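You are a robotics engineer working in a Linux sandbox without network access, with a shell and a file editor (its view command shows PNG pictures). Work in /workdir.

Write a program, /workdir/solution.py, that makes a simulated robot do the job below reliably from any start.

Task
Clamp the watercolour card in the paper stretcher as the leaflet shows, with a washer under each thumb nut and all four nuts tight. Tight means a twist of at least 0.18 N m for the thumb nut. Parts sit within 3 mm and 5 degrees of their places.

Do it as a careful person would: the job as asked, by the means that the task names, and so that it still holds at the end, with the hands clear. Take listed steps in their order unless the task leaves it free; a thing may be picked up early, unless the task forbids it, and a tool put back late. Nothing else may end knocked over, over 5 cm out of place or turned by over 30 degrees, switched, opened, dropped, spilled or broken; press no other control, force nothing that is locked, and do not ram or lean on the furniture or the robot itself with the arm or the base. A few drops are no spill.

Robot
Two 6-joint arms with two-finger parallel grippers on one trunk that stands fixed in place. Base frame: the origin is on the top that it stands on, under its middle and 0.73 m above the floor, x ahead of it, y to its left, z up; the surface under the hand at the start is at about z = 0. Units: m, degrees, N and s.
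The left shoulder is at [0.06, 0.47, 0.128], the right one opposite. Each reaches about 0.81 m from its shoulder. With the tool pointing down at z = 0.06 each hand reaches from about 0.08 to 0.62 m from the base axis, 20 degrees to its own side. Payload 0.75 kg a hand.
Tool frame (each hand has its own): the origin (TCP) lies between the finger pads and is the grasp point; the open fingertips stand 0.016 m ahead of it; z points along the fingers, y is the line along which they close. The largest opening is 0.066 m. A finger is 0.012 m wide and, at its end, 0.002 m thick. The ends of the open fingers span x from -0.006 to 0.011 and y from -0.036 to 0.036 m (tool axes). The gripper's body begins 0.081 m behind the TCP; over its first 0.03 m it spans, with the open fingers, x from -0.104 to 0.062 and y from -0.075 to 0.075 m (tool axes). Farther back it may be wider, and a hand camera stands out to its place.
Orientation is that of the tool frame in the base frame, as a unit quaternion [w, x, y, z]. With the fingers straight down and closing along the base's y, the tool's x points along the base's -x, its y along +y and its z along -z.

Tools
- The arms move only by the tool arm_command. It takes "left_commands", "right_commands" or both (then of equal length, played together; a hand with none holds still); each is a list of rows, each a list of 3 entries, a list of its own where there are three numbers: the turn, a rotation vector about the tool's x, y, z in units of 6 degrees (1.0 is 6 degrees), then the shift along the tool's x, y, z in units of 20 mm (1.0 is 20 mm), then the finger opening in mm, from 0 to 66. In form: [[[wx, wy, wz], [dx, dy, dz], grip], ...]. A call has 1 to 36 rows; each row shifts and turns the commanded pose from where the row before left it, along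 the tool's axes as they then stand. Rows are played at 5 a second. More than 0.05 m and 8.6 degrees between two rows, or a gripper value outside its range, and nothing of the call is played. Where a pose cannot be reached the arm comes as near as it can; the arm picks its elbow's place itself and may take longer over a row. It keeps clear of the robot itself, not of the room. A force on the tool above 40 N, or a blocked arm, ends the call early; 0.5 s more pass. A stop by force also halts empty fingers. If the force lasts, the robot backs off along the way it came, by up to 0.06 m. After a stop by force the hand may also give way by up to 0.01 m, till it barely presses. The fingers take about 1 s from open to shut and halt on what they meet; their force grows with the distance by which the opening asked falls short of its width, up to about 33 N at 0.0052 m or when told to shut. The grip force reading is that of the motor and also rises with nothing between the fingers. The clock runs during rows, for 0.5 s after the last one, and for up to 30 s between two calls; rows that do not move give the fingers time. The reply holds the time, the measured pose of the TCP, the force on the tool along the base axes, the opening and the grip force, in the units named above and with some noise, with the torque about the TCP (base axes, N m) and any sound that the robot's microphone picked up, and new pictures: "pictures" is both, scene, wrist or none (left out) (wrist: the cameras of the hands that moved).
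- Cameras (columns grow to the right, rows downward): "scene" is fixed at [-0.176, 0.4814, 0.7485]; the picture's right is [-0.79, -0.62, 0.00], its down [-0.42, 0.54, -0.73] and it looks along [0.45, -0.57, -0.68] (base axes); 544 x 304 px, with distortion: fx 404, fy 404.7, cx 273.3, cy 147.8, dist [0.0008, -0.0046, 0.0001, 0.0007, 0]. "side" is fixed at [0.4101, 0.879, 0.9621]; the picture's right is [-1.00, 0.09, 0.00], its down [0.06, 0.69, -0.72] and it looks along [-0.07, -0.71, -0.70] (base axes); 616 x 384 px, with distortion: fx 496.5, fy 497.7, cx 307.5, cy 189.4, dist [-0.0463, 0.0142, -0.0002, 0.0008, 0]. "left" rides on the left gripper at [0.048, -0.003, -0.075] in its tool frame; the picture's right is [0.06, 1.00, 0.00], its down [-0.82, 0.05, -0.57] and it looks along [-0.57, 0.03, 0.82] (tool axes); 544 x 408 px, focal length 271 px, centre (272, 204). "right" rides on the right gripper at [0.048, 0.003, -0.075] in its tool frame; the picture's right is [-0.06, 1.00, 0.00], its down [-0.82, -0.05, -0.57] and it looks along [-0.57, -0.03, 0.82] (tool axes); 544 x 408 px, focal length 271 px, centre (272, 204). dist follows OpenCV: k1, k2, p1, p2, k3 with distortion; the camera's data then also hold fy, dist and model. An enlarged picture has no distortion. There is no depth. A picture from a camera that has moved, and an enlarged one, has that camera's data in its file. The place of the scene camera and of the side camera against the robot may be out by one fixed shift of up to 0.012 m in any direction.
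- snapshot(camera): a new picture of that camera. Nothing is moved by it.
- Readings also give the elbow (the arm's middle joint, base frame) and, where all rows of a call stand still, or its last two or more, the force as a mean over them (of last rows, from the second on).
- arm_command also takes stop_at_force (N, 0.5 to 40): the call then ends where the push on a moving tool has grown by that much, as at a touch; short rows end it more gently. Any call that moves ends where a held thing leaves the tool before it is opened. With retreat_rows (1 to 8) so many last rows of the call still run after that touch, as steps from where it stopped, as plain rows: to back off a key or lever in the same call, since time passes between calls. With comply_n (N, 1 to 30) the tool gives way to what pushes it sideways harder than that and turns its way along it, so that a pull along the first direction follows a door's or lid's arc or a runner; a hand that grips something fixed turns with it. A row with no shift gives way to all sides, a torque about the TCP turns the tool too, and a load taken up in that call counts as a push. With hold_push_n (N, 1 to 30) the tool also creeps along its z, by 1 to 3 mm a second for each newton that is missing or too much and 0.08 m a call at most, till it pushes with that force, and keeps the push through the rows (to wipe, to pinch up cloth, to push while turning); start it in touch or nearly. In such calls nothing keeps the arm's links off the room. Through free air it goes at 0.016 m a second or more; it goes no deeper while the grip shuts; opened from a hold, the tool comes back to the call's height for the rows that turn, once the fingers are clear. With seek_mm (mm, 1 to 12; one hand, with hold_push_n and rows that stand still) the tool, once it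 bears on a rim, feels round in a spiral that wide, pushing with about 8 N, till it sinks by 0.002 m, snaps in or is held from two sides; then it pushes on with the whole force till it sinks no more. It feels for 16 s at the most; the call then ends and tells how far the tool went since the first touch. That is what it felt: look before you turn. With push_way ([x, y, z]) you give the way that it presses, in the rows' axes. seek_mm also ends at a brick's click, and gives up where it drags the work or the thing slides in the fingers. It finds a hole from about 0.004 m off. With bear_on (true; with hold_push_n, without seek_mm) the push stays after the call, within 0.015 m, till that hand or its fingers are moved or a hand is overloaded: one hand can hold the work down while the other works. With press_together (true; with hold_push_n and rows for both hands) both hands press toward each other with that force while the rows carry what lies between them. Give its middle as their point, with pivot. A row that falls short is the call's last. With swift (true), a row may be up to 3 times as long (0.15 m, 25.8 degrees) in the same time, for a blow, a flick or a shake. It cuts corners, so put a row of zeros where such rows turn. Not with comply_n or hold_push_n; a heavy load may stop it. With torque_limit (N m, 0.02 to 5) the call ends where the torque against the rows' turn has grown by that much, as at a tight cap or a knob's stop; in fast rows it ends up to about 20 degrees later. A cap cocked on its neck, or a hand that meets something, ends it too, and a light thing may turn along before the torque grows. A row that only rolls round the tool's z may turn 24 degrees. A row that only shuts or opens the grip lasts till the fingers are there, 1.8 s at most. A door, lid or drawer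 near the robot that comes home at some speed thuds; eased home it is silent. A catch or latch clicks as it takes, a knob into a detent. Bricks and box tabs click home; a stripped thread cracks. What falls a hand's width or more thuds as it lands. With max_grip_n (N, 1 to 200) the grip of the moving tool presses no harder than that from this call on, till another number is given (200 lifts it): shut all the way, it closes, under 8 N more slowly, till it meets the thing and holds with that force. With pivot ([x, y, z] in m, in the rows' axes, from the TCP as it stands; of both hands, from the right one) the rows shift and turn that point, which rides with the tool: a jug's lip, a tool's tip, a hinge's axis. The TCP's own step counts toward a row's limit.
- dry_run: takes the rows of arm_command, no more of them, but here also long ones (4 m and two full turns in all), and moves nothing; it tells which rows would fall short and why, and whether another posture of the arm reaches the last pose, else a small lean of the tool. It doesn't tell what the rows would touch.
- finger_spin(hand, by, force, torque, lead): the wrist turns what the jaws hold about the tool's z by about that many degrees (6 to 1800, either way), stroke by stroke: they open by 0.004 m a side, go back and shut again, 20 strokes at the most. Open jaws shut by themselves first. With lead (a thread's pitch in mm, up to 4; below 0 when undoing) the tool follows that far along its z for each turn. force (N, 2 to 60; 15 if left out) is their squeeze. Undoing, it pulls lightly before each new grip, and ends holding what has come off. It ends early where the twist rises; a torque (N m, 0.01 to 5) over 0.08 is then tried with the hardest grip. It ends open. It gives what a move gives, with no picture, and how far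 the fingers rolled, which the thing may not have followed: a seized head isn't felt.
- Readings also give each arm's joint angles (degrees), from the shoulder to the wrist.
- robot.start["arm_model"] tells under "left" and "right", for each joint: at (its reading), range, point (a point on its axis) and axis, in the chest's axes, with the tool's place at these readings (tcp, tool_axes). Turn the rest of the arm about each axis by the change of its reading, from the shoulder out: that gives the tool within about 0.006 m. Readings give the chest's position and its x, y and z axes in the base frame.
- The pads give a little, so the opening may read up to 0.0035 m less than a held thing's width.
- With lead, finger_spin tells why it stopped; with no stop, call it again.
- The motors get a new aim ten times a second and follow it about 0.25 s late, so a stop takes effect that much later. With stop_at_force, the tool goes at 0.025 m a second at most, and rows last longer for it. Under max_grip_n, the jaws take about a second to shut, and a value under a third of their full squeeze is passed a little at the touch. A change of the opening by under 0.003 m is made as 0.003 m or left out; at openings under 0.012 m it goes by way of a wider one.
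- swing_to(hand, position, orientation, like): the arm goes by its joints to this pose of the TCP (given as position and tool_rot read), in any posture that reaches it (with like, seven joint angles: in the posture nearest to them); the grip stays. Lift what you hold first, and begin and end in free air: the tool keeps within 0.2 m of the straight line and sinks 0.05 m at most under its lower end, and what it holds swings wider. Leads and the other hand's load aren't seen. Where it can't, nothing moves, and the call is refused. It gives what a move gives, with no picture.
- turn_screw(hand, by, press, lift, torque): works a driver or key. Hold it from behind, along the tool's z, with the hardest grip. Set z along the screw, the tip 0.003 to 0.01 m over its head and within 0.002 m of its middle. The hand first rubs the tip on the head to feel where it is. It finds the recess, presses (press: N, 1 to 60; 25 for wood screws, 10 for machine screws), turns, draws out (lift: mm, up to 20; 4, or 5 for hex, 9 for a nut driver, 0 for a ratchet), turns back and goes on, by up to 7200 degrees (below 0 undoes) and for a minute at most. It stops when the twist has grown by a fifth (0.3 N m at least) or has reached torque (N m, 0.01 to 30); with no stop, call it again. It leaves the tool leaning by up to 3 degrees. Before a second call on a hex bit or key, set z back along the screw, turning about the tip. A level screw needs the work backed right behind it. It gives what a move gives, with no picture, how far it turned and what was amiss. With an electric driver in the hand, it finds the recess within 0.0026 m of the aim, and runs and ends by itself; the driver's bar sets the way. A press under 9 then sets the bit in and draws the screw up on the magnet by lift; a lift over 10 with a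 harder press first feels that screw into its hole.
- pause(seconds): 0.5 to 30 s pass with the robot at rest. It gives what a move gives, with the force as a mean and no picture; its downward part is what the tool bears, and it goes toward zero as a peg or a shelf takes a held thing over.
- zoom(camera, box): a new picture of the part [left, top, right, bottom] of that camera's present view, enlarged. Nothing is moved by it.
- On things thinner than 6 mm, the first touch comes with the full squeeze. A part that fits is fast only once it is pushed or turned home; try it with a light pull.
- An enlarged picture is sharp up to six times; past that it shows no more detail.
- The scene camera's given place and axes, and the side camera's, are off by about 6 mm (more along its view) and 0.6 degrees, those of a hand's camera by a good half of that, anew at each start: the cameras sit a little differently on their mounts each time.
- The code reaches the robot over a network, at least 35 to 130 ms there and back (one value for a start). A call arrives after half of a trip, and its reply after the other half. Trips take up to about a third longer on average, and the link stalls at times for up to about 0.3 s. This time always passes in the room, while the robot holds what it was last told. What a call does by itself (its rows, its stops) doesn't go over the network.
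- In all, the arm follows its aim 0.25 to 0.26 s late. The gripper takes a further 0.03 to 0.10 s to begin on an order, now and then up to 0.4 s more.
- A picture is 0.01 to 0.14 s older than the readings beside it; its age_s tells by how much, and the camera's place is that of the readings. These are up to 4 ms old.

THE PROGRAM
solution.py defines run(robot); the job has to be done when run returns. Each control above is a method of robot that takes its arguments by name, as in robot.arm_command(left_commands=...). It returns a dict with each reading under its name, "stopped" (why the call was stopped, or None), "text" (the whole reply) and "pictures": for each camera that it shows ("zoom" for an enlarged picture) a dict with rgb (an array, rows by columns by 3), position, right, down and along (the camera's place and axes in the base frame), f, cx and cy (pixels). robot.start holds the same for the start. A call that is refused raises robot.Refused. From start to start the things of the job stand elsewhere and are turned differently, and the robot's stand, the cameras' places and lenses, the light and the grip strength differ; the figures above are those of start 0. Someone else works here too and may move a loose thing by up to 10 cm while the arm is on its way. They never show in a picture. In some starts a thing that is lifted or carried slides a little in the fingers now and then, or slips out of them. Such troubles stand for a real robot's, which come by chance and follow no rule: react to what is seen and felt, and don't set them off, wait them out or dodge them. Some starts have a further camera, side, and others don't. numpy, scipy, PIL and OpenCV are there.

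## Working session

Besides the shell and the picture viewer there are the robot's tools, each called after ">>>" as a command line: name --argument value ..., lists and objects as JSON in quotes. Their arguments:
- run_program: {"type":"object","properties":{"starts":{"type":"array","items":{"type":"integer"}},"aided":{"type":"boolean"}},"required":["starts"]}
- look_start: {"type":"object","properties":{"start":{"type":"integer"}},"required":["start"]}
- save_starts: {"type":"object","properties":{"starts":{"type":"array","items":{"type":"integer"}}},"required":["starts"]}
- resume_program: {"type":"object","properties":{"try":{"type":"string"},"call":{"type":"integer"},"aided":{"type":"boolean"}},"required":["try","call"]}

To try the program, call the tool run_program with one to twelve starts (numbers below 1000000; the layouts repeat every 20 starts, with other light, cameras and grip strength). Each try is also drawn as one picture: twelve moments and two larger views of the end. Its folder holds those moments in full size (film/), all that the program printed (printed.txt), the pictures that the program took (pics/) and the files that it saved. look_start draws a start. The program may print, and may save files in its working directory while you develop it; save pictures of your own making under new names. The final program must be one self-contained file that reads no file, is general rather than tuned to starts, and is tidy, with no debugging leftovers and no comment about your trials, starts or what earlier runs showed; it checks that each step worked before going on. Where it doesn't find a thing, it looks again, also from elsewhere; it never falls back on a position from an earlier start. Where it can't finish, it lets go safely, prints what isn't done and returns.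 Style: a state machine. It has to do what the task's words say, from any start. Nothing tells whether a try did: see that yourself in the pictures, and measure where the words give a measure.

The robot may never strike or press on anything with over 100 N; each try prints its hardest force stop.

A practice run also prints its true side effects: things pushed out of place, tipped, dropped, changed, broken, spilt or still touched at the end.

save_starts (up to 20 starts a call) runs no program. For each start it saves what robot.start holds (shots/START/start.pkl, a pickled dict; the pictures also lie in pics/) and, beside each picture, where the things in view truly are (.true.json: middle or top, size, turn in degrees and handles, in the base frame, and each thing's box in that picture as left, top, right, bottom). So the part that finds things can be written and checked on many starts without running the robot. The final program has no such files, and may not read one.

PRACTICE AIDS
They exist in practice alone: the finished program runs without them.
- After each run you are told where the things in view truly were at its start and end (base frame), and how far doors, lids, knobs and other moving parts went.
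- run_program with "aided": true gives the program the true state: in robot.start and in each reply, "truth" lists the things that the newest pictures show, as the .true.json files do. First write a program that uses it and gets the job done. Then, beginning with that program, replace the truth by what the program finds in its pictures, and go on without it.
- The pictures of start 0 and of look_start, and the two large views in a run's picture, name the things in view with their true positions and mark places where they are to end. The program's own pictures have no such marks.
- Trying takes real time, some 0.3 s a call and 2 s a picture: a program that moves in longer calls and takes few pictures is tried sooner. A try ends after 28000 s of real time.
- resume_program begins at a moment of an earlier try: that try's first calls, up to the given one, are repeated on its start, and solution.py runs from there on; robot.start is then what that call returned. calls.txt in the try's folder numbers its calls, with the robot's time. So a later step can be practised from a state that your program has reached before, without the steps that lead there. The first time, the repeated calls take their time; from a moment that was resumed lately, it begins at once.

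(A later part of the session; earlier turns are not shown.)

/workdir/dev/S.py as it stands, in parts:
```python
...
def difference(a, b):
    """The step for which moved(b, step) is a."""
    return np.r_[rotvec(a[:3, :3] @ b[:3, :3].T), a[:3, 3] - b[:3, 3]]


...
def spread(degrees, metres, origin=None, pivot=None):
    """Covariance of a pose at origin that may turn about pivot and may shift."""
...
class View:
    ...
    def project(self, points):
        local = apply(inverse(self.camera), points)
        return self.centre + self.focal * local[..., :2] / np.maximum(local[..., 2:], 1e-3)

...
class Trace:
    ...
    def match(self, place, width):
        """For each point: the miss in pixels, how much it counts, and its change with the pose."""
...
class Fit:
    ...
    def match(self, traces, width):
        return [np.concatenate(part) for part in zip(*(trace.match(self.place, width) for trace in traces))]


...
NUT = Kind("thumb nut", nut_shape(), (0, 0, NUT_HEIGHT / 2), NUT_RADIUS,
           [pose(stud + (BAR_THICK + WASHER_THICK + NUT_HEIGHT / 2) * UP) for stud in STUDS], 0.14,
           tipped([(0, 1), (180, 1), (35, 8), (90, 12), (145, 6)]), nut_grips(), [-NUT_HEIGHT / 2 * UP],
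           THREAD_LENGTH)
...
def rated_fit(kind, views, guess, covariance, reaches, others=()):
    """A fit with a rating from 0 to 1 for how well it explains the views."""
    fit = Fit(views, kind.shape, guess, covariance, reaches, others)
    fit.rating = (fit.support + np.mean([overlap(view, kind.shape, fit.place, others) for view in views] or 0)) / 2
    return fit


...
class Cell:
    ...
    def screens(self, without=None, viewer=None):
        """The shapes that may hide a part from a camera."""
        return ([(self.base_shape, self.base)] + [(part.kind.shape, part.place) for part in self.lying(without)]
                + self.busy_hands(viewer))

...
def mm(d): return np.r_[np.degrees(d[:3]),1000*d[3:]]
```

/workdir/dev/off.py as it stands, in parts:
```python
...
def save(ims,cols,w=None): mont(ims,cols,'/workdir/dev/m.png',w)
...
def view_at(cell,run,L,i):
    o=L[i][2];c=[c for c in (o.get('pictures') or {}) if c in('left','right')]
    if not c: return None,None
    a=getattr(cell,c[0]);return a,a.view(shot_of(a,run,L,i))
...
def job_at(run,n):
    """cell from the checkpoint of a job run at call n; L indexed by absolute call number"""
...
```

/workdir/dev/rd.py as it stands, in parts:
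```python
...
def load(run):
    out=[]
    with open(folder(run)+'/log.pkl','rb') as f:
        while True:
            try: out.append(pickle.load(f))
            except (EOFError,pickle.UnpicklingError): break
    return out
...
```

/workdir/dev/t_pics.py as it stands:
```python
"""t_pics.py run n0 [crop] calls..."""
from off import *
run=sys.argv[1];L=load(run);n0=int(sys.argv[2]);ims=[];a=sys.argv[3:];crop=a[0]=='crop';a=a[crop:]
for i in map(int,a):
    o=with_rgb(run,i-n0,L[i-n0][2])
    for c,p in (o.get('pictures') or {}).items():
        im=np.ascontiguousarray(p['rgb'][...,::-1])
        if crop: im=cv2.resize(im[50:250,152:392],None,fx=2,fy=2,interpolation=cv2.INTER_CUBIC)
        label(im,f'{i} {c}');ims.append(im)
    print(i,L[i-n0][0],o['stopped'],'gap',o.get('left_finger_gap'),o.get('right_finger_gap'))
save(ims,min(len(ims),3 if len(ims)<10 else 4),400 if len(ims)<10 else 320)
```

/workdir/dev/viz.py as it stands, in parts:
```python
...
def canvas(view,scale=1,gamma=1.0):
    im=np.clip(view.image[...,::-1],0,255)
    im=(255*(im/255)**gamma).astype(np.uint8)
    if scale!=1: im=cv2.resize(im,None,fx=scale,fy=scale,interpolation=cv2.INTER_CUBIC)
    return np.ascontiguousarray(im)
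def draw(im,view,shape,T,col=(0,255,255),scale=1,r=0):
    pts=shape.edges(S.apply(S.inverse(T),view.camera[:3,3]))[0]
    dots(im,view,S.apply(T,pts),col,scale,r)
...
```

View /workdir/dev/m.png

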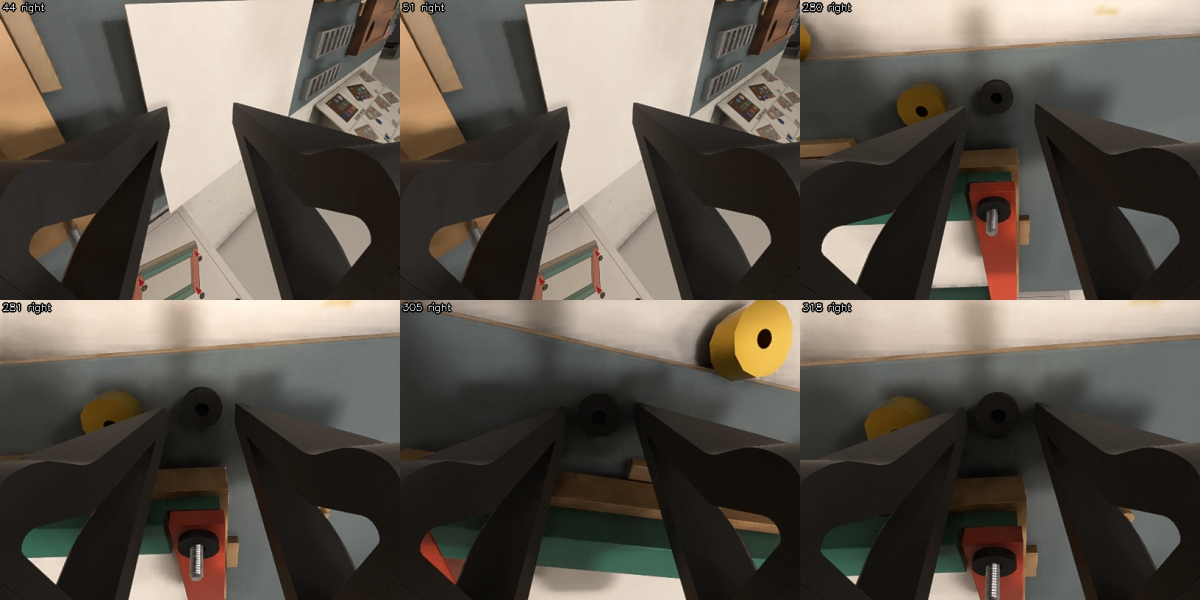

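```bash
cd /workdir && cat > dev/t_check.py <<'E'
import re,sys,glob
for run in sys.argv[1:]:
  for f in sorted(glob.glob(f'/workdir/runs/{run}_start*/out.txt')):
    k=0
    for l in open(f):
        if 'TAKE' in l: k=0
        m=re.match(r'\s+check (.+?) (\d\.\d\d) (-?\d\.\d\d) \[(.*?)\]\s+(?:TRUE err \[(.*?)\])?.*#(\d+)',l)
        if m:
            k+=1
            r,w=float(m[2]),float(m[3]);e=[float(x) for x in m[5].split()] if m[5] else [99]
            d=[float(x) for x in m[4].split()]
            if r<0.62 or w<0.3 or max(map(abs,e))>2.5: print(f.split('/')[3],m[6],'k',k,m[1],r,w,'shift',d[3:],'err',e)
E
python3 dev/t_check.py 025 026 027 | cut -c1-150
```

```text
025_start0 645 k 3 thumb nut 0.94 0.96 shift [-0.08, -0.17, -0.16] err [-2.6, -0.4, 1.4]
025_start1 47 k 2 card 0.8 0.15 shift [0.02, 0.24, -0.02] err [-0.6, 0.6, -0.1]
025_start1 56 k 2 card 0.8 0.14 shift [-0.06, 0.23, -0.12] err [-0.6, 0.3, -0.2]
025_start1 65 k 2 card 0.8 0.14 shift [0.02, 0.2, -0.0] err [-0.4, 0.6, -0.2]
025_start1 132 k 2 long bar 0.95 0.89 shift [0.61, -0.12, 0.35] err [2.7, 0.7, -0.9]
025_start11 34 k 1 card 0.83 0.19 shift [1.29, -0.01, 0.77] err [-1.1, 0.3, 0.4]
025_start11 40 k 1 card 0.84 0.18 shift [1.34, -0.09, 0.77] err [-1.2, 0.2, 0.3]
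025_start12 1069 k 3 long bar 0.91 0.42 shift [-0.39, 0.1, 0.29] err [-2.8, -0.8, 0.1]
025_start13 416 k 1 washer 0.08 0.02 shift [1.59, -1.03, 0.05] err [-7.3, -30.8, 0.1]
025_start13 451 k 1 thumb nut 0.61 0.26 shift [0.78, 1.03, -0.36] err [0.9, 0.1, -0.3]
025_start13 453 k 2 thumb nut 0.59 0.25 shift [0.53, 0.37, -0.77] err [1.4, 0.5, -1.1]
025_start13 455 k 3 thumb nut 0.58 0.23 shift [-0.25, -0.22, 0.87] err [1.2, 0.3, -0.2]
025_start13 466 k 1 thumb nut 0.63 0.27 shift [-0.75, -0.8, 0.05] err [0.6, -0.9, 0.4]
025_start13 467 k 2 thumb nut 0.57 0.24 shift [0.11, 0.03, -0.2] err [0.7, -0.9, 0.2]
025_start15 48 k 2 card 0.83 0.17 shift [0.3, 0.18, 0.03] err [-0.0, 0.7, 0.2]
025_start4 43 k 2 card 0.82 0.21 shift [-0.07, -0.21, -0.36] err [0.3, -0.9, 0.2]
025_start4 227 k 1 long bar 0.22 0.0 shift [0.46, 0.0, 0.02] err [-10.5, 57.4, 0.1]
025_start9 280 k 1 short bar 0.98 0.99 shift [-0.3, -0.03, 0.62] err [-2.8, -0.4, 0.6]
025_start9 282 k 2 short bar 0.98 0.99 shift [-0.16, 0.31, 0.03] err [-3.0, -0.1, 0.6]
025_start9 283 k 3 short bar 0.98 0.99 shift [0.17, -0.13, 0.07] err [-2.8, -0.2, 0.7]
025_start9 695 k 1 thumb nut 0.62 0.27 shift [0.3, 0.64, -0.92] err [0.3, 0.5, 0.7]
025_start9 696 k 2 thumb nut 0.6 0.25 shift [0.16, 0.08, -0.52] err [0.5, 0.6, 0.2]
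025_start9 698 k 3 thumb nut 0.58 0.25 shift [0.03, -0.31, 0.36] err [0.5, 0.3, 0.5]
026_start21 36 k 2 card 0.81 0.17 shift [-0.03, -0.29, -0.17] err [0.3, -0.2, -0.5]
026_start21 482 k 1 thumb nut 0.52 0.18 shift [0.31, 0.8, -0.29] err [-1.7, -0.9, 0.9]
026_start21 771 k 1 thumb nut 0.6 0.32 shift [-0.23, 0.6, -0.26] err [-1.5, -1.1, 0.9]
026_start21 785 k 2 thumb nut 0.58 0.24 shift [-0.44, 0.16, 0.16] err [-2.8, -1.3, 1.6]
026_start21 786 k 3 thumb nut 0.61 0.29 shift [0.17, 0.03, 0.43] err [-2.7, -1.3, 2.0]
026_start29 324 k 1 washer 0.0 0.0 shift [-0.0, 0.25, 0.03] err [-19.9, -50.2, 1.6]
026_start29 361 k 2 thumb nut 0.63 0.28 shift [-0.09, -0.22, -0.66] err [0.9, 0.1, -0.9]
026_start29 362 k 3 thumb nut 0.61 0.27 shift [0.47, 0.06, 0.16] err [1.4, 0.2, -0.8]
026_start29 492 k 1 thumb nut 0.56 0.22 shift [-0.36, 0.28, -0.36] err [-0.1, 0.2, 0.1]
026_start29 493 k 2 thumb nut 0.58 0.28 shift [-0.2, 0.03, -0.26] err [-0.3, 0.2, -0.1]
026_start29 809 k 3 thumb nut 0.38 0.02 shift [0.34, 0.27, 0.11] err [-1.0, -0.3, -0.1]
026_start31 43 k 1 card 0.84 0.18 shift [1.86, -0.54, 0.79] err [-0.4, -0.5, 0.1]
026_start31 48 k 2 card 0.81 0.17 shift [0.36, 0.05, 0.31] err [0.0, -0.5, 0.4]
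026_start36 122 k 1 long bar 0.78 0.05 shift [-0.12, 1.02, -0.14] err [-25.9, 1.4, -0.1]
026_start39 36 k 2 card 0.82 0.17 shift [0.05, 0.02, -0.03] err [0.7, -0.2, -0.5]
027_start42 183 k 1 short bar 0.97 0.99 shift [-0.14, -0.61, -0.0] err [-3.0, -0.7, 0.4]
027_start42 187 k 2 short bar 0.97 1.0 shift [0.16, -0.19, -0.04] err [-2.9, -0.9, 0.4]
027_start42 232 k 1 short bar 0.99 0.99 shift [-0.32, -0.19, -1.87] err [-3.8, -0.0, 0.3]
027_start42 233 k 2 short bar 0.99 0.99 shift [0.21, -0.98, -0.44] err [-3.6, -1.0, -0.1]
027_start42 234 k 3 short bar 0.99 0.99 shift [0.31, -0.59, -0.06] err [-3.2, -1.6, -0.2]
027_start42 569 k 1 thumb nut 0.55 0.2 shift [0.82, 1.08, 0.21] err [0.2, 1.8, 2.6]
027_start42 712 k 1 thumb nut 0.56 0.23 shift [0.27, 1.46, -0.24] err [-0.1, 1.7, 2.3]
027_start42 716 k 2 thumb nut 0.58 0.22 shift [-0.16, 0.19, -0.51] err [-0.3, 1.9, 1.8]
027_start42 721 k 3 thumb nut 0.58 0.22 shift [0.1, -0.19, -0.31] err [-0.2, 1.7, 1.5]
027_start47 43 k 1 card 0.75 0.23 shift [-0.69, 0.59, -0.13] err [0.2, 0.3, -0.0]
027_start47 47 k 2 card 0.74 0.18 shift [-0.01, -0.01, 0.03] err [0.2, 0.3, -0.0]
027_start47 302 k 3 washer 0.7 0.28 shift [0.15, 0.21, -0.45] err [0.2, 0.1, -0.3]
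027_start50 339 k 3 washer 0.57 0.61 shift [-0.15, 0.0, 0.14] err [1.1, -0.5, 0.6]
027_start50 475 k 1 thumb nut 0.54 0.19 shift [-0.6, 0.37, -0.02] err [-2.3, -1.3, 1.0]
027_start50 719 k 1 thumb nut 0.5 0.18 shift [-0.84, 0.49, -0.06] err [-2.9, -1.1, 1.3]
027_start50 723 k 1 thumb nut 0.61 0.27 shift [-0.14, 0.28, -1.41] err [-0.9, -0.9, -0.2]
027_start50 725 k 2 thumb nut 0.63 0.28 shift [0.58, -0.27, -0.79] err [-0.3, -1.2, -1.0]
027_start50 726 k 3 thumb nut 0.63 0.27 shift [-0.19, 0.14, 0.05] err [-0.5, -1.0, -0.9]
027_start58 44 k 1 card 0.72 0.01 shift [-1.11, 1.23, -0.55] err [1.0, 1.0, -0.1]
027_start58 51 k 1 card 0.76 0.03 shift [-1.73, 1.18, -0.46] err [0.4, 0.9, 0.5]
027_start58 57 k 1 card 0.76 0.03 shift [-1.36, 1.73, -0.13] err [1.1, 1.1, -0.1]
027_start58 66 k 2 card 0.8 0.17 shift [0.06, 0.13, -0.13] err [-0.8, 0.7, 0.6]
027_start58 280 k 1 washer 0.55 0.43 shift [-0.85, -0.7, -0.37] err [-0.0, 0.5, -0.1]
027_start58 281 k 2 washer 0.47 0.47 shift [-0.03, 0.13, 0.08] err [-0.1, 0.6, -0.0]
027_start58 300 k 2 washer 0.53 0.81 shift [-0.03, 0.07, -0.25] err [-0.1, 0.8, 0.1]
027_start58 305 k 3 washer 0.41 0.57 shift [-0.15, 0.05, 0.11] err [-0.2, 0.9, 0.2]
027_start58 312 k 1 washer 0.57 0.47 shift [-1.7, -0.94, -0.37] err [-1.0, 0.6, 0.2]
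027_start58 313 k 2 washer 0.51 0.55 shift [-0.15, 0.05, -0.42] err [-1.2, 0.7, -0.2]
027_start58 318 k 3 washer 0.37 0.31 shift [0.15, 0.2, 0.08] err [-1.0, 0.9, -0.1]
027_start58 323 k 2 washer 0.52 0.74 shift [0.04, 0.18, -0.2] err [-0.2, -0.1, 0.2]
027_start58 328 k 3 washer 0.37 0.4 shift [-0.19, 0.02, 0.13] err [-0.4, -0.1, 0.4]
027_start58 341 k 3 washer 0.55 0.26 shift [0.05, 0.31, 0.14] err [-1.1, -0.1, 0.2]
```

```bash
cd /workdir/dev && sed -n 478,500p ../runs/027_start50/out.txt | cut -c1-200; python3 t_pics.py 027_start50 0 crop 475 719 723 726 2>&1 | tail -6
```

```text
[470 t=1136 r=799 c=100] VERIFY 
   base 0.65 0.42 397 [-0.   -0.   -0.54  0.63  1.2  -0.04]
   seated? 0.83 0.72 2 [-0.23 -0.6  -0.    0.47 -1.2  -1.33]     TRUE err [-0.5 -0.8 -1.1]  tilt 1/0 [0.279, 0.057, 0.064] #472
[472 t=1142 r=802 c=101] CHOOSE 
[472 t=1142 r=802 c=101] INSPECT thumb nut [187. 117.  12.]
   inspect thumb nut [190.57 114.62  11.5 ] tilt 87 0.73 [0.7  0.81]
[474 t=1150 r=808 c=104] PLAN 
   move left cost 47 seat None pitch 95 [0.5  0.   8.28] [265.55 221.51  26.56]
[474 t=1150 r=816 c=111] TAKE 
   check thumb nut 0.54 0.19 [-0.02 -0.75  0.3  -0.6   0.37 -0.02]     TRUE err [-2.3 -1.3  1. ]  tilt 88/90 [0.183, 0.119, 0.012] #475
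TROUBLE the thumb nut has been moved
[475 t=1166 r=821 c=111] RECOVER 
[476 t=1167 r=821 c=111] CHOOSE 
[476 t=1167 r=821 c=111] INSPECT thumb nut [153. 130.   9.]
   inspect thumb nut [152.56 128.66   7.79] tilt 1 0.90 [0.91 0.92]
[478 t=1177 r=829 c=114] PLAN 
   move left cost 11 seat 3 pitch 10 [ 1.78  0.   10.96] [451.01  52.8   70.26]
[478 t=1177 r=829 c=114] TAKE 
   check thumb nut 0.90 0.81 [-0.01  0.16 -0.    0.43  0.23  0.33]     TRUE err [-0.3 -1.6  0.3]  tilt 0/0 [0.144, 0.133, 0.008] #479
   check thumb nut 0.91 0.84 [-0.03  0.16  0.   -0.25 -0.19  0.06]     TRUE err [-0.5 -1.8  0.4]  tilt 0/0 [0.144, 0.133, 0.008] #480
   at grasp [-0.11  0.13 -0.01  0.15 -0.24 -0.49] [ 0.6 -0.9  5. ]
   check thumb nut 0.92 0.86 [ 0.04  0.1   0.    0.19 -0.01  0.16]     TRUE err [-0.4 -1.8  0.6]  tilt 0/0 [0.144, 0.133, 0.008] #481
   shut gap 23.2
475 arm_command None gap 0.038 0.0655
719 arm_command None gap 0.038 0.066
723 arm_command None gap 0.038 0.066
726 arm_command None gap 0.038 0.066
```

View /workdir/dev/m.png

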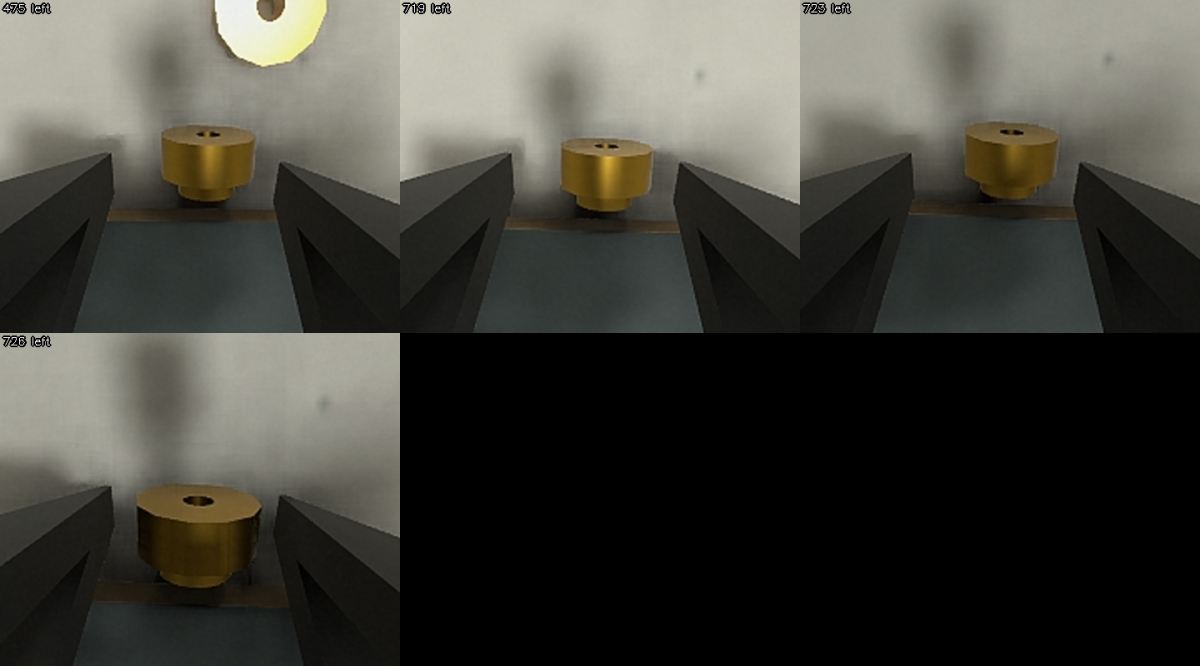

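```bash
cd /workdir/dev && cat viz.py | head -40; ls ../runs/027_start50/ck_* | tr '\n' ' '
```

```text
import cv2,numpy as np,S
def canvas(view,scale=1,gamma=1.0):
    im=np.clip(view.image[...,::-1],0,255)
    im=(255*(im/255)**gamma).astype(np.uint8)
    if scale!=1: im=cv2.resize(im,None,fx=scale,fy=scale,interpolation=cv2.INTER_CUBIC)
    return np.ascontiguousarray(im)
def draw(im,view,shape,T,col=(0,255,255),scale=1,r=0):
    pts=shape.edges(S.apply(S.inverse(T),view.camera[:3,3]))[0]
    dots(im,view,S.apply(T,pts),col,scale,r)
def dots(im,view,P,col=(0,255,255),scale=1,r=0):
    for u in view.project(np.atleast_2d(P)):
        if np.abs(u).max()<3000:
            u=(u+0.5)*scale-0.5
            cv2.circle(im,(int(round(u[0])),int(round(u[1]))),r,col,-1)
def label(im,t,y=14):
    cv2.putText(im,t,(3,y),0,0.45,(0,0,0),3);cv2.putText(im,t,(3,y),0,0.45,(255,255,255),1)
../runs/027_start50/ck_030_118.1.pkl ../runs/027_start50/ck_073_262.1.pkl ../runs/027_start50/ck_075_270.8.pkl ../runs/027_start50/ck_104_332.1.pkl ../runs/027_start50/ck_134_404.1.pkl ../runs/027_start50/ck_167_472.2.pkl ../runs/027_start50/ck_236_612.3.pkl ../runs/027_start50/ck_258_656.1.pkl ../runs/027_start50/ck_277_698.8.pkl ../runs/027_start50/ck_315_785.1.pkl ../runs/027_start50/ck_358_880.9.pkl ../runs/027_start50/ck_381_941.0.pkl ../runs/027_start50/ck_472_1141.9.pkl ../runs/027_start50/ck_476_1166.8.pkl ../runs/027_start50/ck_500_1215.2.pkl ../runs/027_start50/ck_587_1394.3.pkl ../runs/027_start50/ck_640_1495.9.pkl ../runs/027_start50/ck_714_1660.7.pkl ../runs/027_start50/ck_720_1691.0.pkl ../runs/027_start50/ck_750_1781.1.pkl ../runs/027_start50/ck_813_1900.5.pkl ../runs/027_start50/ck_891_2073.4.pkl 
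```

```bash
cd /workdir/dev && cat > t_side.py <<'E'
from off import *
run='027_start50';L=load(run);cell=job_at(run,476)
part=min([p for p in cell.parts if p.kind is NUT],key=lambda p:np.linalg.norm(p.place[:3,3]-[.19,.114,.011]))
print(part.place)
ims=[]
for i in (473,474,475):
    a,v=view_at(cell,run,L,i)
    f=rated_fit(NUT,[v],part.place,spread(0.7,[.002,.002,.001]),(8,5,3),cell.screens(part,a))
    f2=rated_fit(NUT,[v],part.place,spread(10,[.002,.002,.002]),(8,5,3,3),cell.screens(part,a))
    print(i,f.rating,f.support,f.weakest,f2.rating,f2.support,f2.weakest,mm(difference(f2.place,part.place)))
    im=canvas(v,6);draw(im,v,NUT.shape,f.place,(0,255,255),6,1);draw(im,v,NUT.shape,f2.place,(255,0,255),6,1)
    u=(v.project(f.place[:3,3])*6).astype(int);ims.append(im[u[1]-250:u[1]+250,u[0]-250:u[0]+250])
save(ims,3)
E
python3 t_side.py
```

```text
[[-0.05 -0.05 -1.    0.19]
 [ 0.   -1.    0.05  0.11]
 [-1.    0.    0.05  0.01]
 [ 0.    0.    0.    1.  ]]
473 0.7049334913884661 0.5467368901560825 0.4054526250365118 0.7827179735823835 0.6667936456053186 0.6123086589582705 [-3.93  1.49  3.95 -0.86  0.36 -1.86]
474 0.8064701960644075 0.7078116747063297 0.5732995778833438 0.8102853866483475 0.7122298423579743 0.6016795316224337 [ 3.88  0.23  0.09  0.12  0.11 -1.37]
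475 0.5360261092844507 0.4175359388714833 0.194133413645392 0.6056095403824153 0.48468066104131996 0.265234817484471 [ 7.3  -4.77  1.54  0.11  0.65  0.1 ]
```

View /workdir/dev/m.png

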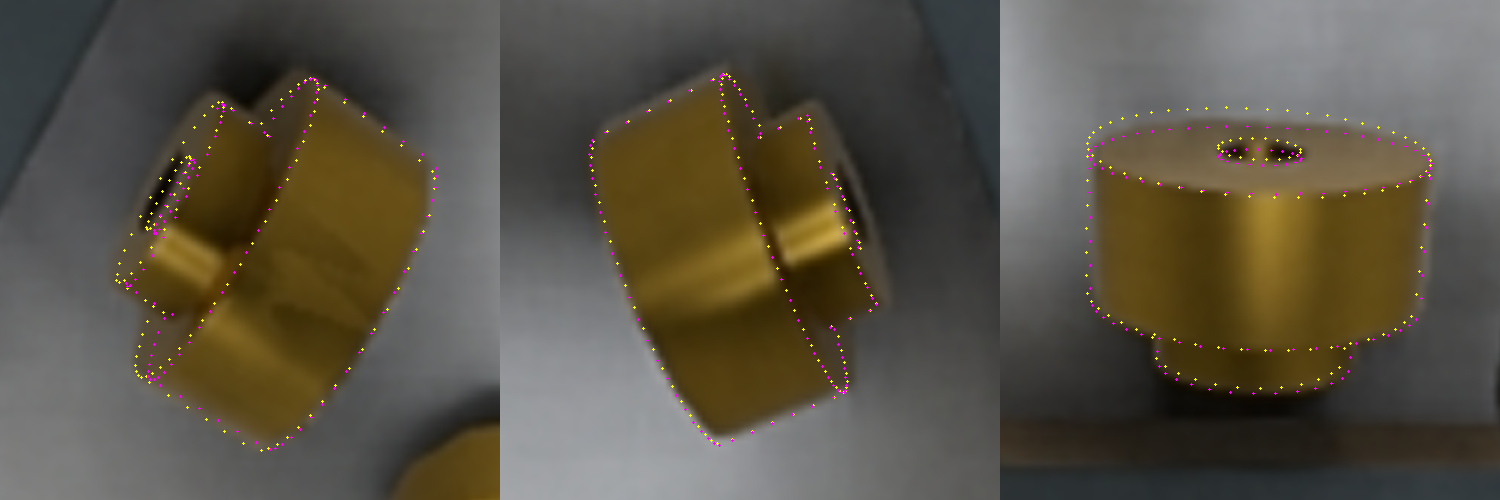

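```bash
cd /workdir && sed -n 612,690p runs/027_start42/out.txt | cut -c1-200; echo ======; sed -n 280,306p runs/027_start47/out.txt | cut -c1-200
```

```text
[692 t=1533 r=1101 c=127] CHOOSE 
[692 t=1533 r=1101 c=127] INSPECT thumb nut [196. 284.  11.]
   inspect thumb nut [196.2  282.88  11.83] tilt 53 0.74 [0.61 0.92]
[694 t=1545 r=1108 c=130] PLAN 
   move left cost 68 seat None pitch 40 [ 0.68  0.   10.42] [232.18  47.36  21.28]
[694 t=1545 r=1110 c=131] TAKE 
   check thumb nut 0.88 0.73 [ 0.08  0.09  0.1  -0.98  0.68 -0.82]     TRUE err [-1.7 -0.5  1.5]  tilt 53/53 [0.189, 0.301, 0.011] #695
   check thumb nut 0.91 0.82 [ 0.09  0.23  0.1   0.41 -0.24 -0.39]     TRUE err [-1.2 -0.7  1.1]  tilt 53/53 [0.189, 0.301, 0.011] #696
   at grasp [ 0.01 -0.04  0.09  0.05  1.68 -0.06] [ 0.2 -1.1  2.4]
   check thumb nut 0.93 0.95 [ 0.04  0.    0.06 -0.18  0.06  0.1 ]     TRUE err [-1.4 -0.6  1.2]  tilt 53/53 [0.189, 0.301, 0.011] #697
   shut gap 23.0
   grip thumb nut 0.93 0.99 0.98 [-0.38  0.5  -0.13  0.07 -0.11 -0.35] gap 23.0
   lifted TRUE err [-1.4 -0.2  0.3]  tilt 53/52 [0.19, 0.304, 0.043] #699
[699 t=1560 r=1117 c=132] PUT_DOWN 
   grip thumb nut 0.97 1.00 1.00 [-0.04 -0.36 -0.03  0.25 -0.01 -0.42] gap 23.0
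TROUBLE there is no room for the hand as it holds the thumb nut
[700 t=1566 r=1121 c=132] RECOVER 
   grip thumb nut 0.82 0.89 0.78 [ 0.11 -0.09  0.19 -0.09 -0.02  0.11] gap 23.0
[706 t=1578 r=1130 c=133] CHOOSE 
[706 t=1578 r=1130 c=133] INSPECT thumb nut [196. -98.  13.]
   inspect thumb nut [197.66 -97.08  12.72] tilt 49 0.66 [0.59 0.81]
   inspect thumb nut [196.7  -98.76  12.06] tilt 46 0.71 [0.53 0.93]
[711 t=1603 r=1147 c=138] PLAN 
   move right cost 57 seat None pitch 50 [ 4.45  0.   12.11] [ 232.61 -232.64   21.34]
[711 t=1603 r=1148 c=140] TAKE 
   check thumb nut 0.56 0.23 [-0.16 -0.33 -0.07  0.27  1.46 -0.24]     TRUE err [-0.1  1.7  2.3]  tilt 47/47 [0.189, -0.082, 0.011] #712
   check thumb nut 0.58 0.22 [ 0.04 -0.34  0.13 -0.16  0.19 -0.51]     TRUE err [-0.3  1.9  1.8]  tilt 47/47 [0.189, -0.082, 0.011] #716
   at grasp [ 0.39 -0.44  0.05  1.77  1.59  4.95] [-1.1 -3.1 -0.1]
   check thumb nut 0.58 0.22 [-0.13 -0.25 -0.06  0.1  -0.19 -0.31]     TRUE err [-0.2  1.7  1.5]  tilt 47/47 [0.189, -0.082, 0.011] #721
   shut gap 23.0
   grip thumb nut 0.88 0.80 0.43 [-0.47  9.16  0.69 -1.49 -0.02  5.45] gap 23.0
   lifted TRUE err [-0.7  3.3 -3.8]  tilt 56/47 [0.188, -0.084, 0.038] #723
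[723 t=1626 r=1165 c=141] PUT_DOWN 
TROUBLE the thumb nut cannot be put there as it is held
[723 t=1626 r=1165 c=141] RECOVER 
   grip thumb nut 0.88 0.82 0.45 [ 0.04 -0.31 -0.4  -0.75  0.04  1.09] gap 23.0
   put down TRUE err [-3.4 -0.6 -4.8]  tilt 90/81 [0.229, -0.234, 0.031] #728
[730 t=1642 r=1176 c=141] CHOOSE 
[730 t=1642 r=1176 c=141] INSPECT thumb nut [234. 228.  21.]
   inspect thumb nut [234.57 226.83  20.31] tilt 1 0.86 [0.89 0.9 ]
[733 t=1652 r=1182 c=143] PLAN 
   move left cost 39 seat None pitch 5 [ 0.96  0.   10.99] [232.24   7.36  21.29]
[733 t=1652 r=1182 c=144] TAKE 
   check thumb nut 0.88 0.66 [-0.08 -0.05  0.    0.33  0.63 -0.31]     TRUE err [-1.  -0.6 -0. ]  tilt 0/0 [0.228, 0.245, 0.02] #734
   check thumb nut 0.87 0.65 [-0.13 -0.08 -0.    0.07 -0.37  0.09]     TRUE err [-0.9 -1.   0.1]  tilt 0/0 [0.228, 0.245, 0.02] #736
   at grasp [-0.05 -0.25 -0.31 -0.98 -0.13 -0.95] [0.7 0.7 1.3]
   check thumb nut 0.86 0.65 [-0.   -0.08  0.    0.03  0.4   0.07]     TRUE err [-0.9 -0.6  0.2]  tilt 0/0 [0.228, 0.245, 0.02] #737
   shut gap 23.0
   grip thumb nut 0.86 0.84 0.60 [ 0.28  0.62 -0.03 -0.66 -0.1  -0.75] gap 23.0
   lifted TRUE err [-0.6  0.   1. ]  tilt 1/0 [0.224, 0.244, 0.05] #739
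[739 t=1667 r=1190 c=144] PUT_DOWN 
   grip thumb nut 0.85 0.82 0.61 [ 0.02  0.03  0.    0.07 -0.04 -0.13] gap 23.0
   put down TRUE err [0.  0.7 1.1]  tilt 0/1 [0.224, 0.024, 0.02] #742
[744 t=1676 r=1199 c=144] INSPECT thumb nut [232.   8.  21.]
   inspect thumb nut [231.94   7.06  20.05] tilt 1 0.85 [0.89 0.89]
[746 t=1684 r=1204 c=146] PLAN 
   move right cost 10 seat 0 pitch 10 [ 0.91  0.   10.96] [ 285.55 -185.54   69.81]
[746 t=1684 r=1204 c=146] TAKE 
   check thumb nut 0.90 0.79 [-0.09 -0.09 -0.    0.94  0.92  0.6 ]     TRUE err [0.9 0.9 0.7]  tilt 0/0 [0.224, 0.024, 0.02] #749
   check thumb nut 0.89 0.77 [-0.02 -0.11  0.    0.26 -0.23  0.28]     TRUE err [1.1 0.7 0.9]  tilt 0/0 [0.224, 0.024, 0.02] #752
   at grasp [-0.02 -0.09  0.01  1.83 -0.12  0.95] [0.9 1.2 3.4]
   check thumb nut 0.88 0.74 [-0.08 -0.01  0.   -0.39 -0.27  0.06]     TRUE err [0.7 0.4 1. ]  tilt 0/0 [0.224, 0.024, 0.02] #753
   shut gap 23.2
TROUBLE the right arm was stopped: stopped in row 5 (right hand): the held thing left the tool; the commanded pose is now the measured one
[755 t=1707 r=1216 c=147] RECOVER 
[757 t=1709 r=1217 c=147] CHOOSE 
[757 t=1709 r=1217 c=147] INSPECT thumb nut [ 234. -252.   26.]
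   inspect thumb nut [ 236.55 -251.35   24.85] tilt 90 0.69 [0.7  0.67]
[759 t=1718 r=1222 c=149] PLAN 
   move right cost 43 seat None pitch 65 [5.08 0.   9.56] [ 232.7  -292.64   23.35]
[759 t=1718 r=1224 c=150] TAKE 
   check thumb nut 0.87 0.74 [-0.    0.24  0.01  0.76  0.04 -0.08]     TRUE err [-0.9  0.7  0.8]  tilt 91/90 [0.23, -0.235, 0.024] #760
   check thumb nut 0.87 0.66 [-0.    0.3  -0.15 -0.11  0.04  0.  ]     TRUE err [-1.   0.7  0.8]  tilt 91/90 [0.23, -0.235, 0.024] #761
   at grasp [ 0.04  0.09 -0.14 -0.7  -0.18  0.78] [ 0.4 -0.1 -3.3]
   check thumb nut 0.93 0.91 [-0.    0.35 -0.13  0.33 -0.16 -0.24]     TRUE err [-0.6  0.5  0.5]  tilt 91/90 [0.23, -0.235, 0.024] #763
   shut gap 23.0
   grip thumb nut 0.95 0.94 0.80 [ 0.4  -0.04  0.1   0.28  0.14 -0.38] gap 23.0
   lifted TRUE err [-0.7 -0.1  1. ]  tilt 90/90 [0.23, -0.235, 0.055] #765
[765 t=1730 r=1232 c=150] PUT_DOWN 
======
[263 t=685 r=532 c=98] PLAN 
   move left cost 37 seat None pitch 0 [ 3.   0.  12.8] [224.19  51.23  15.53]
[263 t=685 r=533 c=98] TAKE 
   check washer 0.87 0.67 [ 0.12  0.06 -0.   -0.48 -0.54 -0.49]     TRUE err [ 1.5 -0.4 -0.4]  tilt 0/0 [0.3, 0.25, 0.022] #264
   check washer 0.91 0.70 [ 0.08  0.01 -0.    0.14 -0.11 -0.19]     TRUE err [ 1.6 -0.5 -0.6]  tilt 0/0 [0.3, 0.25, 0.022] #266
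   at grasp [-0.01 -0.01 -0.09  0.19 -0.05 -0.48] [-0.5  1.3  1.5]
   check washer 0.87 0.62 [ 0.12 -0.02  0.   -0.09 -0.24  0.12]     TRUE err [ 1.5 -0.8 -0.5]  tilt 0/0 [0.3, 0.25, 0.022] #267
   shut gap 18.7
   grip washer 0.90 0.79 0.67 [ -0.25 -18.74  -0.01  -1.36   0.03   2.52] gap 18.7
   lifted TRUE err [ 1.6 -1.3 -3.2]  tilt 19/0 [0.301, 0.249, 0.051] #269
[269 t=696 r=538 c=99] PUT_DOWN 
   grip washer 0.90 0.80 0.65 [-0.03 -4.15 -0.02 -0.21  0.02  0.33] gap 18.7
TROUBLE there is no room for the hand as it holds the washer
[270 t=700 r=541 c=99] RECOVER 
   grip washer 0.88 0.77 0.65 [-0.24  6.96 -0.14  0.72 -0.1  -1.08] gap 18.7
   put down TRUE err [ 1.1 -0.1 -2.7]  tilt 0/16 [0.256, 0.101, 0.019] #275
[277 t=710 r=548 c=100] CHOOSE 
[277 t=710 r=548 c=100] INSPECT washer [300. 319.  18.]
   inspect washer [299.31 318.17  22.05] tilt 3 0.86 [0.9  0.87]
[279 t=721 r=553 c=101] PLAN 
   move left cost 38 seat None pitch 0 [ 3.   0.  12.8] [224.19  51.23  15.53]
[279 t=721 r=554 c=102] TAKE 
   check washer 0.88 0.67 [ 0.03  0.02 -0.   -0.36 -0.36 -0.13]     TRUE err [ 1.6 -0.4 -0.1]  tilt 0/0 [0.3, 0.307, 0.022] #280
   check washer 0.88 0.62 [ 0.04 -0.05  0.    0.22 -0.01 -0.33]     TRUE err [ 1.8 -0.5 -0.4]  tilt 0/0 [0.3, 0.307, 0.022] #281
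   at grasp [ 0.05 -0.05  0.03  1.12  0.52 -0.16] [0.5 0.8 2.3]
   check washer 0.87 0.62 [ 0.09 -0.07  0.    0.28 -0.28 -0.32]     TRUE err [ 2.1 -0.7 -0.7]  tilt 0/0 [0.3, 0.307, 0.022] #282
   shut gap 18.2
```

```bash
cd /workdir && sed -n 692,716p runs/027_start50/out.txt | cut -c1-200; echo ======; sed -n 465,490p runs/027_start54/out.txt | cut -c1-200; echo =====; sed -n 408,432p runs/027_start52/out.txt | cut -c1-200; echo ====; sed -n 508,535p runs/027_start58/out.txt | cut -c1-200
```

```text
   move left cost 77 seat None pitch 40 [ 0.68  0.   14.42] [233.28  60.99  21.81]
[735 t=1739 r=1242 c=145] TAKE 
   check thumb nut 0.87 0.84 [ 0.02 -0.02  0.4   0.59 -0.36 -0.83]     TRUE err [ 0.2 -1.3 -0.1]  tilt 90/90 [0.225, 0.163, 0.024] #737
   check thumb nut 0.83 0.69 [ 0.03 -0.03  0.42  0.2   0.06  0.19]     TRUE err [ 0.4 -1.3  0.1]  tilt 90/90 [0.225, 0.163, 0.024] #738
   at grasp [-0.13  0.4   0.65  0.54 -1.07  1.28] [ 2.7 -1.3  5.7]
   check thumb nut 0.87 0.81 [ 0.16 -0.17  0.04 -0.06  0.41  0.09]     TRUE err [ 0.3 -0.9  0.2]  tilt 90/90 [0.225, 0.163, 0.024] #741
   shut gap 24.5
   grip thumb nut 0.89 0.89 0.88 [ 0.1   0.1   0.07 -1.25 -0.14 -0.13] gap 24.5
   lifted TRUE err [ 0.1 -1.  -0. ]  tilt 89/89 [0.217, 0.17, 0.054] #743
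[743 t=1761 r=1253 c=145] PUT_DOWN 
   grip thumb nut 0.97 1.00 1.00 [ 0.26  0.13  0.23  0.36 -0.02 -0.47] gap 24.5
TROUBLE there is no room for the hand as it holds the thumb nut
[744 t=1768 r=1258 c=146] RECOVER 
   grip thumb nut 0.96 1.00 1.00 [ 0.08  0.11  0.08 -0.07 -0.02  0.14] gap 24.5
[750 t=1781 r=1266 c=147] CHOOSE 
[750 t=1781 r=1266 c=147] INSPECT thumb nut [234. 238.  22.]
   inspect thumb nut [234.64 236.88  19.7 ] tilt 1 0.89 [0.93 0.9 ]
[752 t=1792 r=1271 c=149] PLAN 
   move left cost 39 seat None pitch 0 [ 1.  0. 11.] [232.73   0.99  21.81]
[752 t=1792 r=1272 c=149] TAKE 
   check thumb nut 0.87 0.64 [-0.24 -0.1  -0.   -0.01  0.73  0.6 ]     TRUE err [-1.1 -0.6  0.6]  tilt 0/0 [0.226, 0.241, 0.02] #753
   check thumb nut 0.87 0.68 [-0.21 -0.01 -0.   -0.16  0.16 -0.11]     TRUE err [-1.3 -0.4  0.5]  tilt 0/0 [0.226, 0.241, 0.02] #754
   at grasp [ 0.09 -0.14 -0.27 -0.39  0.17 -0.71] [0.2 0.9 1.7]
   check thumb nut 0.88 0.75 [-0.18  0.07 -0.   -0.19 -0.02  0.04]     TRUE err [-1.4 -0.4  0.5]  tilt 0/0 [0.226, 0.241, 0.02] #755
   shut gap 24.5
======
[451 t=952 r=697 c=94] PLAN 
   move left cost 37 seat None pitch 0 [ 3.   0.  12.8] [227.12  43.04  15.65]
[451 t=952 r=697 c=95] TAKE 
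   check washer 0.90 0.82 [ 0.07  0.12 -0.    0.17 -1.   -0.03]     TRUE err [ 0.5 -1.  -0.3]  tilt 0/0 [0.3, 0.307, 0.022] #452
   check washer 0.88 0.85 [ 0.13 -0.01  0.    0.12  0.14 -0.13]     TRUE err [ 0.6 -0.9 -0.4]  tilt 0/0 [0.3, 0.307, 0.022] #454
   at grasp [ 0.11  0.07  0.23  0.89 -0.41 -1.17] [0.5 0.  3. ]
   check washer 0.80 0.69 [ 0.08 -0.1  -0.    0.04  0.07  0.19]     TRUE err [ 0.6 -0.8 -0.2]  tilt 0/0 [0.3, 0.307, 0.022] #455
   shut gap 18.0
   grip washer 0.83 0.81 0.67 [ -0.16 -18.53  -0.04  -1.43   0.01   1.6 ] gap 18.0
   lifted TRUE err [ 1.5 -1.2 -2.5]  tilt 19/0 [0.3, 0.307, 0.053] #457
[457 t=966 r=704 c=95] PUT_DOWN 
   grip washer 0.77 0.81 0.66 [ 0.09 -4.15  0.14 -0.19  0.1   0.42] gap 18.0
TROUBLE there is no room for the hand as it holds the washer
[458 t=971 r=707 c=95] RECOVER 
[463 t=984 r=719 c=100] CHOOSE 
[463 t=984 r=719 c=100] INSPECT washer [223.  37.  20.]
   inspect washer [222.33  38.55  14.31] tilt 2 0.90 [0.93 0.92]
[465 t=991 r=724 c=101] PLAN 
   move right cost 7 seat 2 pitch 0 [ 3.   0.  12.8] [ 443.9  -170.19   57.15]
[465 t=991 r=724 c=101] TAKE 
   check washer 0.92 0.69 [-0.05 -0.01 -0.   -1.23  0.17  0.14]     TRUE err [-1.4 -0.6  0.5]  tilt 0/0 [0.22, 0.037, 0.014] #467
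   check washer 0.93 0.72 [ 0.05 -0.04 -0.    0.12  0.07  0.2 ]     TRUE err [-1.3 -0.6  0.6]  tilt 0/0 [0.22, 0.037, 0.014] #468
   at grasp [-0.02  0.01 -0.03 -0.16  0.18  1.79] [2.3 5.6 3.8]
   check washer 0.92 0.65 [-0.01  0.    0.    0.12  0.04 -0.25]     TRUE err [-1.2 -0.5  0.4]  tilt 0/0 [0.22, 0.037, 0.014] #474
   shut gap 18.6
   grip washer 0.97 0.94 0.88 [ 1.18  0.37 -0.25  0.05 -0.12 -0.46] gap 18.6
=====
   base 0.54 0.40 99 [-0.   -0.    0.1  -0.06  0.51 -0.  ]
   dab 0 [0. 0. 0. 0. 0. 0.]
   grip washer 0.66 0.72 0.65 [ -0.43 -12.06  -0.09   0.22  -0.04   0.59] gap 18.8
   lower [-8.33 -8.61  0.13 -1.06 -0.51 -0.86] [-0.9 -0.6  1.7]     TRUE err [ 0.9  0.6 -0.7]  tilt 12/0 [0.439, 0.105, 0.077] #397
   over [ 0.33  0.19  0.1  -0.04  0.17 -1.8 ] [ 6.9 -6.9  1.7]
   grip washer 0.72 0.80 0.67 [-0.25 -9.86  0.23 -1.2   0.18  1.9 ] gap 18.8
   lower [-6.83 -7.16 -0.09  0.47  0.04  0.98] [ 8.  -8.6  6.1]     TRUE err [ 0.4  0.2 -3.3]  tilt 10/12 [0.441, 0.106, 0.072] #403
   grip washer 0.77 0.81 0.66 [ 0.05 -9.41  0.07 -1.18  0.11  1.84] gap 18.8
   lower [-7.27 -6.76  0.17  0.73  0.06  3.81] [-6.8  5.3  6.1]     TRUE err [ 0.6  0.2 -3.5]  tilt 10/12 [0.441, 0.106, 0.072] #404
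   dab 1 [ 0.   -0.    0.22 -0.62 -0.61  0.  ]
   grip washer 0.69 0.81 0.67 [-0.36 -9.9  -0.1  -1.2   0.07  1.87] gap 18.8
   lower [-6.56 -6.97  0.11 -0.68 -1.23 -6.76] [ 5.5 -4.1  0.6]     TRUE err [ 0.6  0.3 -2.6]  tilt 10/12 [0.439, 0.104, 0.073] #405
TROUBLE the left arm cannot reach that far
[405 t=883 r=642 c=94] RECOVER 
   grip washer 0.91 0.82 0.71 [-0.12 -1.32  0.06 -0.04  0.15  0.15] gap 18.8
[411 t=893 r=649 c=94] RELOCATE 
   refound base 0.79 0.72 1124 [-0.01  0.   -0.04  0.   -1.16  0.13]
[413 t=900 r=653 c=96] CHOOSE 
[413 t=900 r=653 c=96] INSPECT washer [298. 286.  22.]
   inspect washer [297.73 286.33  23.01] tilt 3 0.80 [0.88 0.84]
[415 t=912 r=658 c=97] PLAN 
   move left cost 0 seat 3 pitch 0 [ 3.   0.  12.8] [439.75  90.89  57.28]
[415 t=912 r=658 c=97] TAKE 
   check washer 0.88 0.79 [-0.05  0.1  -0.    0.32  0.3  -0.15]     TRUE err [-0.7  0.7  0.9]  tilt 0/0 [0.3, 0.3, 0.022] #416
   check washer 0.90 0.87 [-0.01  0.11 -0.    0.24 -0.28 -0.62]     TRUE err [-0.5  0.4  0.2]  tilt 0/0 [0.3, 0.3, 0.022] #417
====
   inspect thumb nut [184.56 -48.1   10.36] tilt 26 0.91 [0.91 0.93]
[492 t=1316 r=875 c=121] PLAN 
   move right cost 43 seat None pitch 40 [ 0.68  0.   10.42] [ 251.17 -272.28   21.88]
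[492 t=1316 r=876 c=122] TAKE 
   check thumb nut 0.95 0.91 [ 0.02  0.05  0.    0.18  1.25 -1.4 ]     TRUE err [ 0.2 -0.1  0.5]  tilt 26/26 [0.188, -0.049, 0.01] #494
   check thumb nut 0.97 0.98 [ 0.13 -0.04  0.07  0.01 -0.    0.05]     TRUE err [ 0.2 -0.1  0.5]  tilt 26/26 [0.188, -0.049, 0.01] #495
   at grasp [ 0.42 -0.09  0.23 -0.6   1.67  2.14] [-0.1  2.5 10.3]
   check thumb nut 0.96 1.00 [ 0.04  0.03  0.02 -0.17 -0.1   0.11]     TRUE err [ 0.  -0.2  0.6]  tilt 26/26 [0.188, -0.049, 0.01] #500
   shut gap 22.9
   grip thumb nut 0.95 0.97 0.96 [-0.09 -2.83  0.03  1.13 -0.05 -2.39] gap 22.9
   lifted TRUE err [-0.3 -0.3  0.8]  tilt 30/28 [0.19, -0.052, 0.035] #502
[502 t=1339 r=890 c=123] PUT_DOWN 
   grip thumb nut 0.96 0.99 0.99 [ 0.49  1.49  1.23 -0.08 -0.19  0.4 ] gap 22.9
TROUBLE there is no room for the hand as it holds the thumb nut
[503 t=1344 r=892 c=123] RECOVER 
   grip thumb nut 0.94 0.97 0.96 [ 0.02 -0.85 -0.38  0.06  0.13 -0.33] gap 22.9
   put down TRUE err [ 0.3 -0.4  0.4]  tilt 0/1 [0.252, -0.354, 0.021] #507
[509 t=1354 r=900 c=125] CHOOSE 
[509 t=1354 r=900 c=125] INSPECT thumb nut [173. 229.   9.]
   inspect thumb nut [173.14 229.57   8.31] tilt 2 0.85 [0.92 0.93]
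[512 t=1367 r=906 c=127] PLAN 
   move left cost 7 seat 3 pitch 10 [ 1.78  0.   10.96] [439.99  59.69  70.41]
[512 t=1367 r=906 c=127] TAKE 
   check thumb nut 0.91 0.85 [-0.2   0.19  0.   -0.32  0.24  0.37]     TRUE err [1.4 1.6 0.7]  tilt 0/0 [0.176, 0.226, 0.008] #513
   check thumb nut 0.91 0.84 [-0.02  0.    0.    0.3   0.3   0.17]     TRUE err [1.7 1.9 0.8]  tilt 0/0 [0.176, 0.226, 0.008] #515
   at grasp [ 0.09 -0.18 -0.06  0.72 -0.2  -0.45] [ 0.4 -0.6  2.3]
   check thumb nut 0.91 0.83 [ 0.01 -0.16  0.    0.01 -0.17 -0.02]     TRUE err [1.7 1.7 0.8]  tilt 0/0 [0.176, 0.226, 0.008] #516
   shut gap 24.4
```

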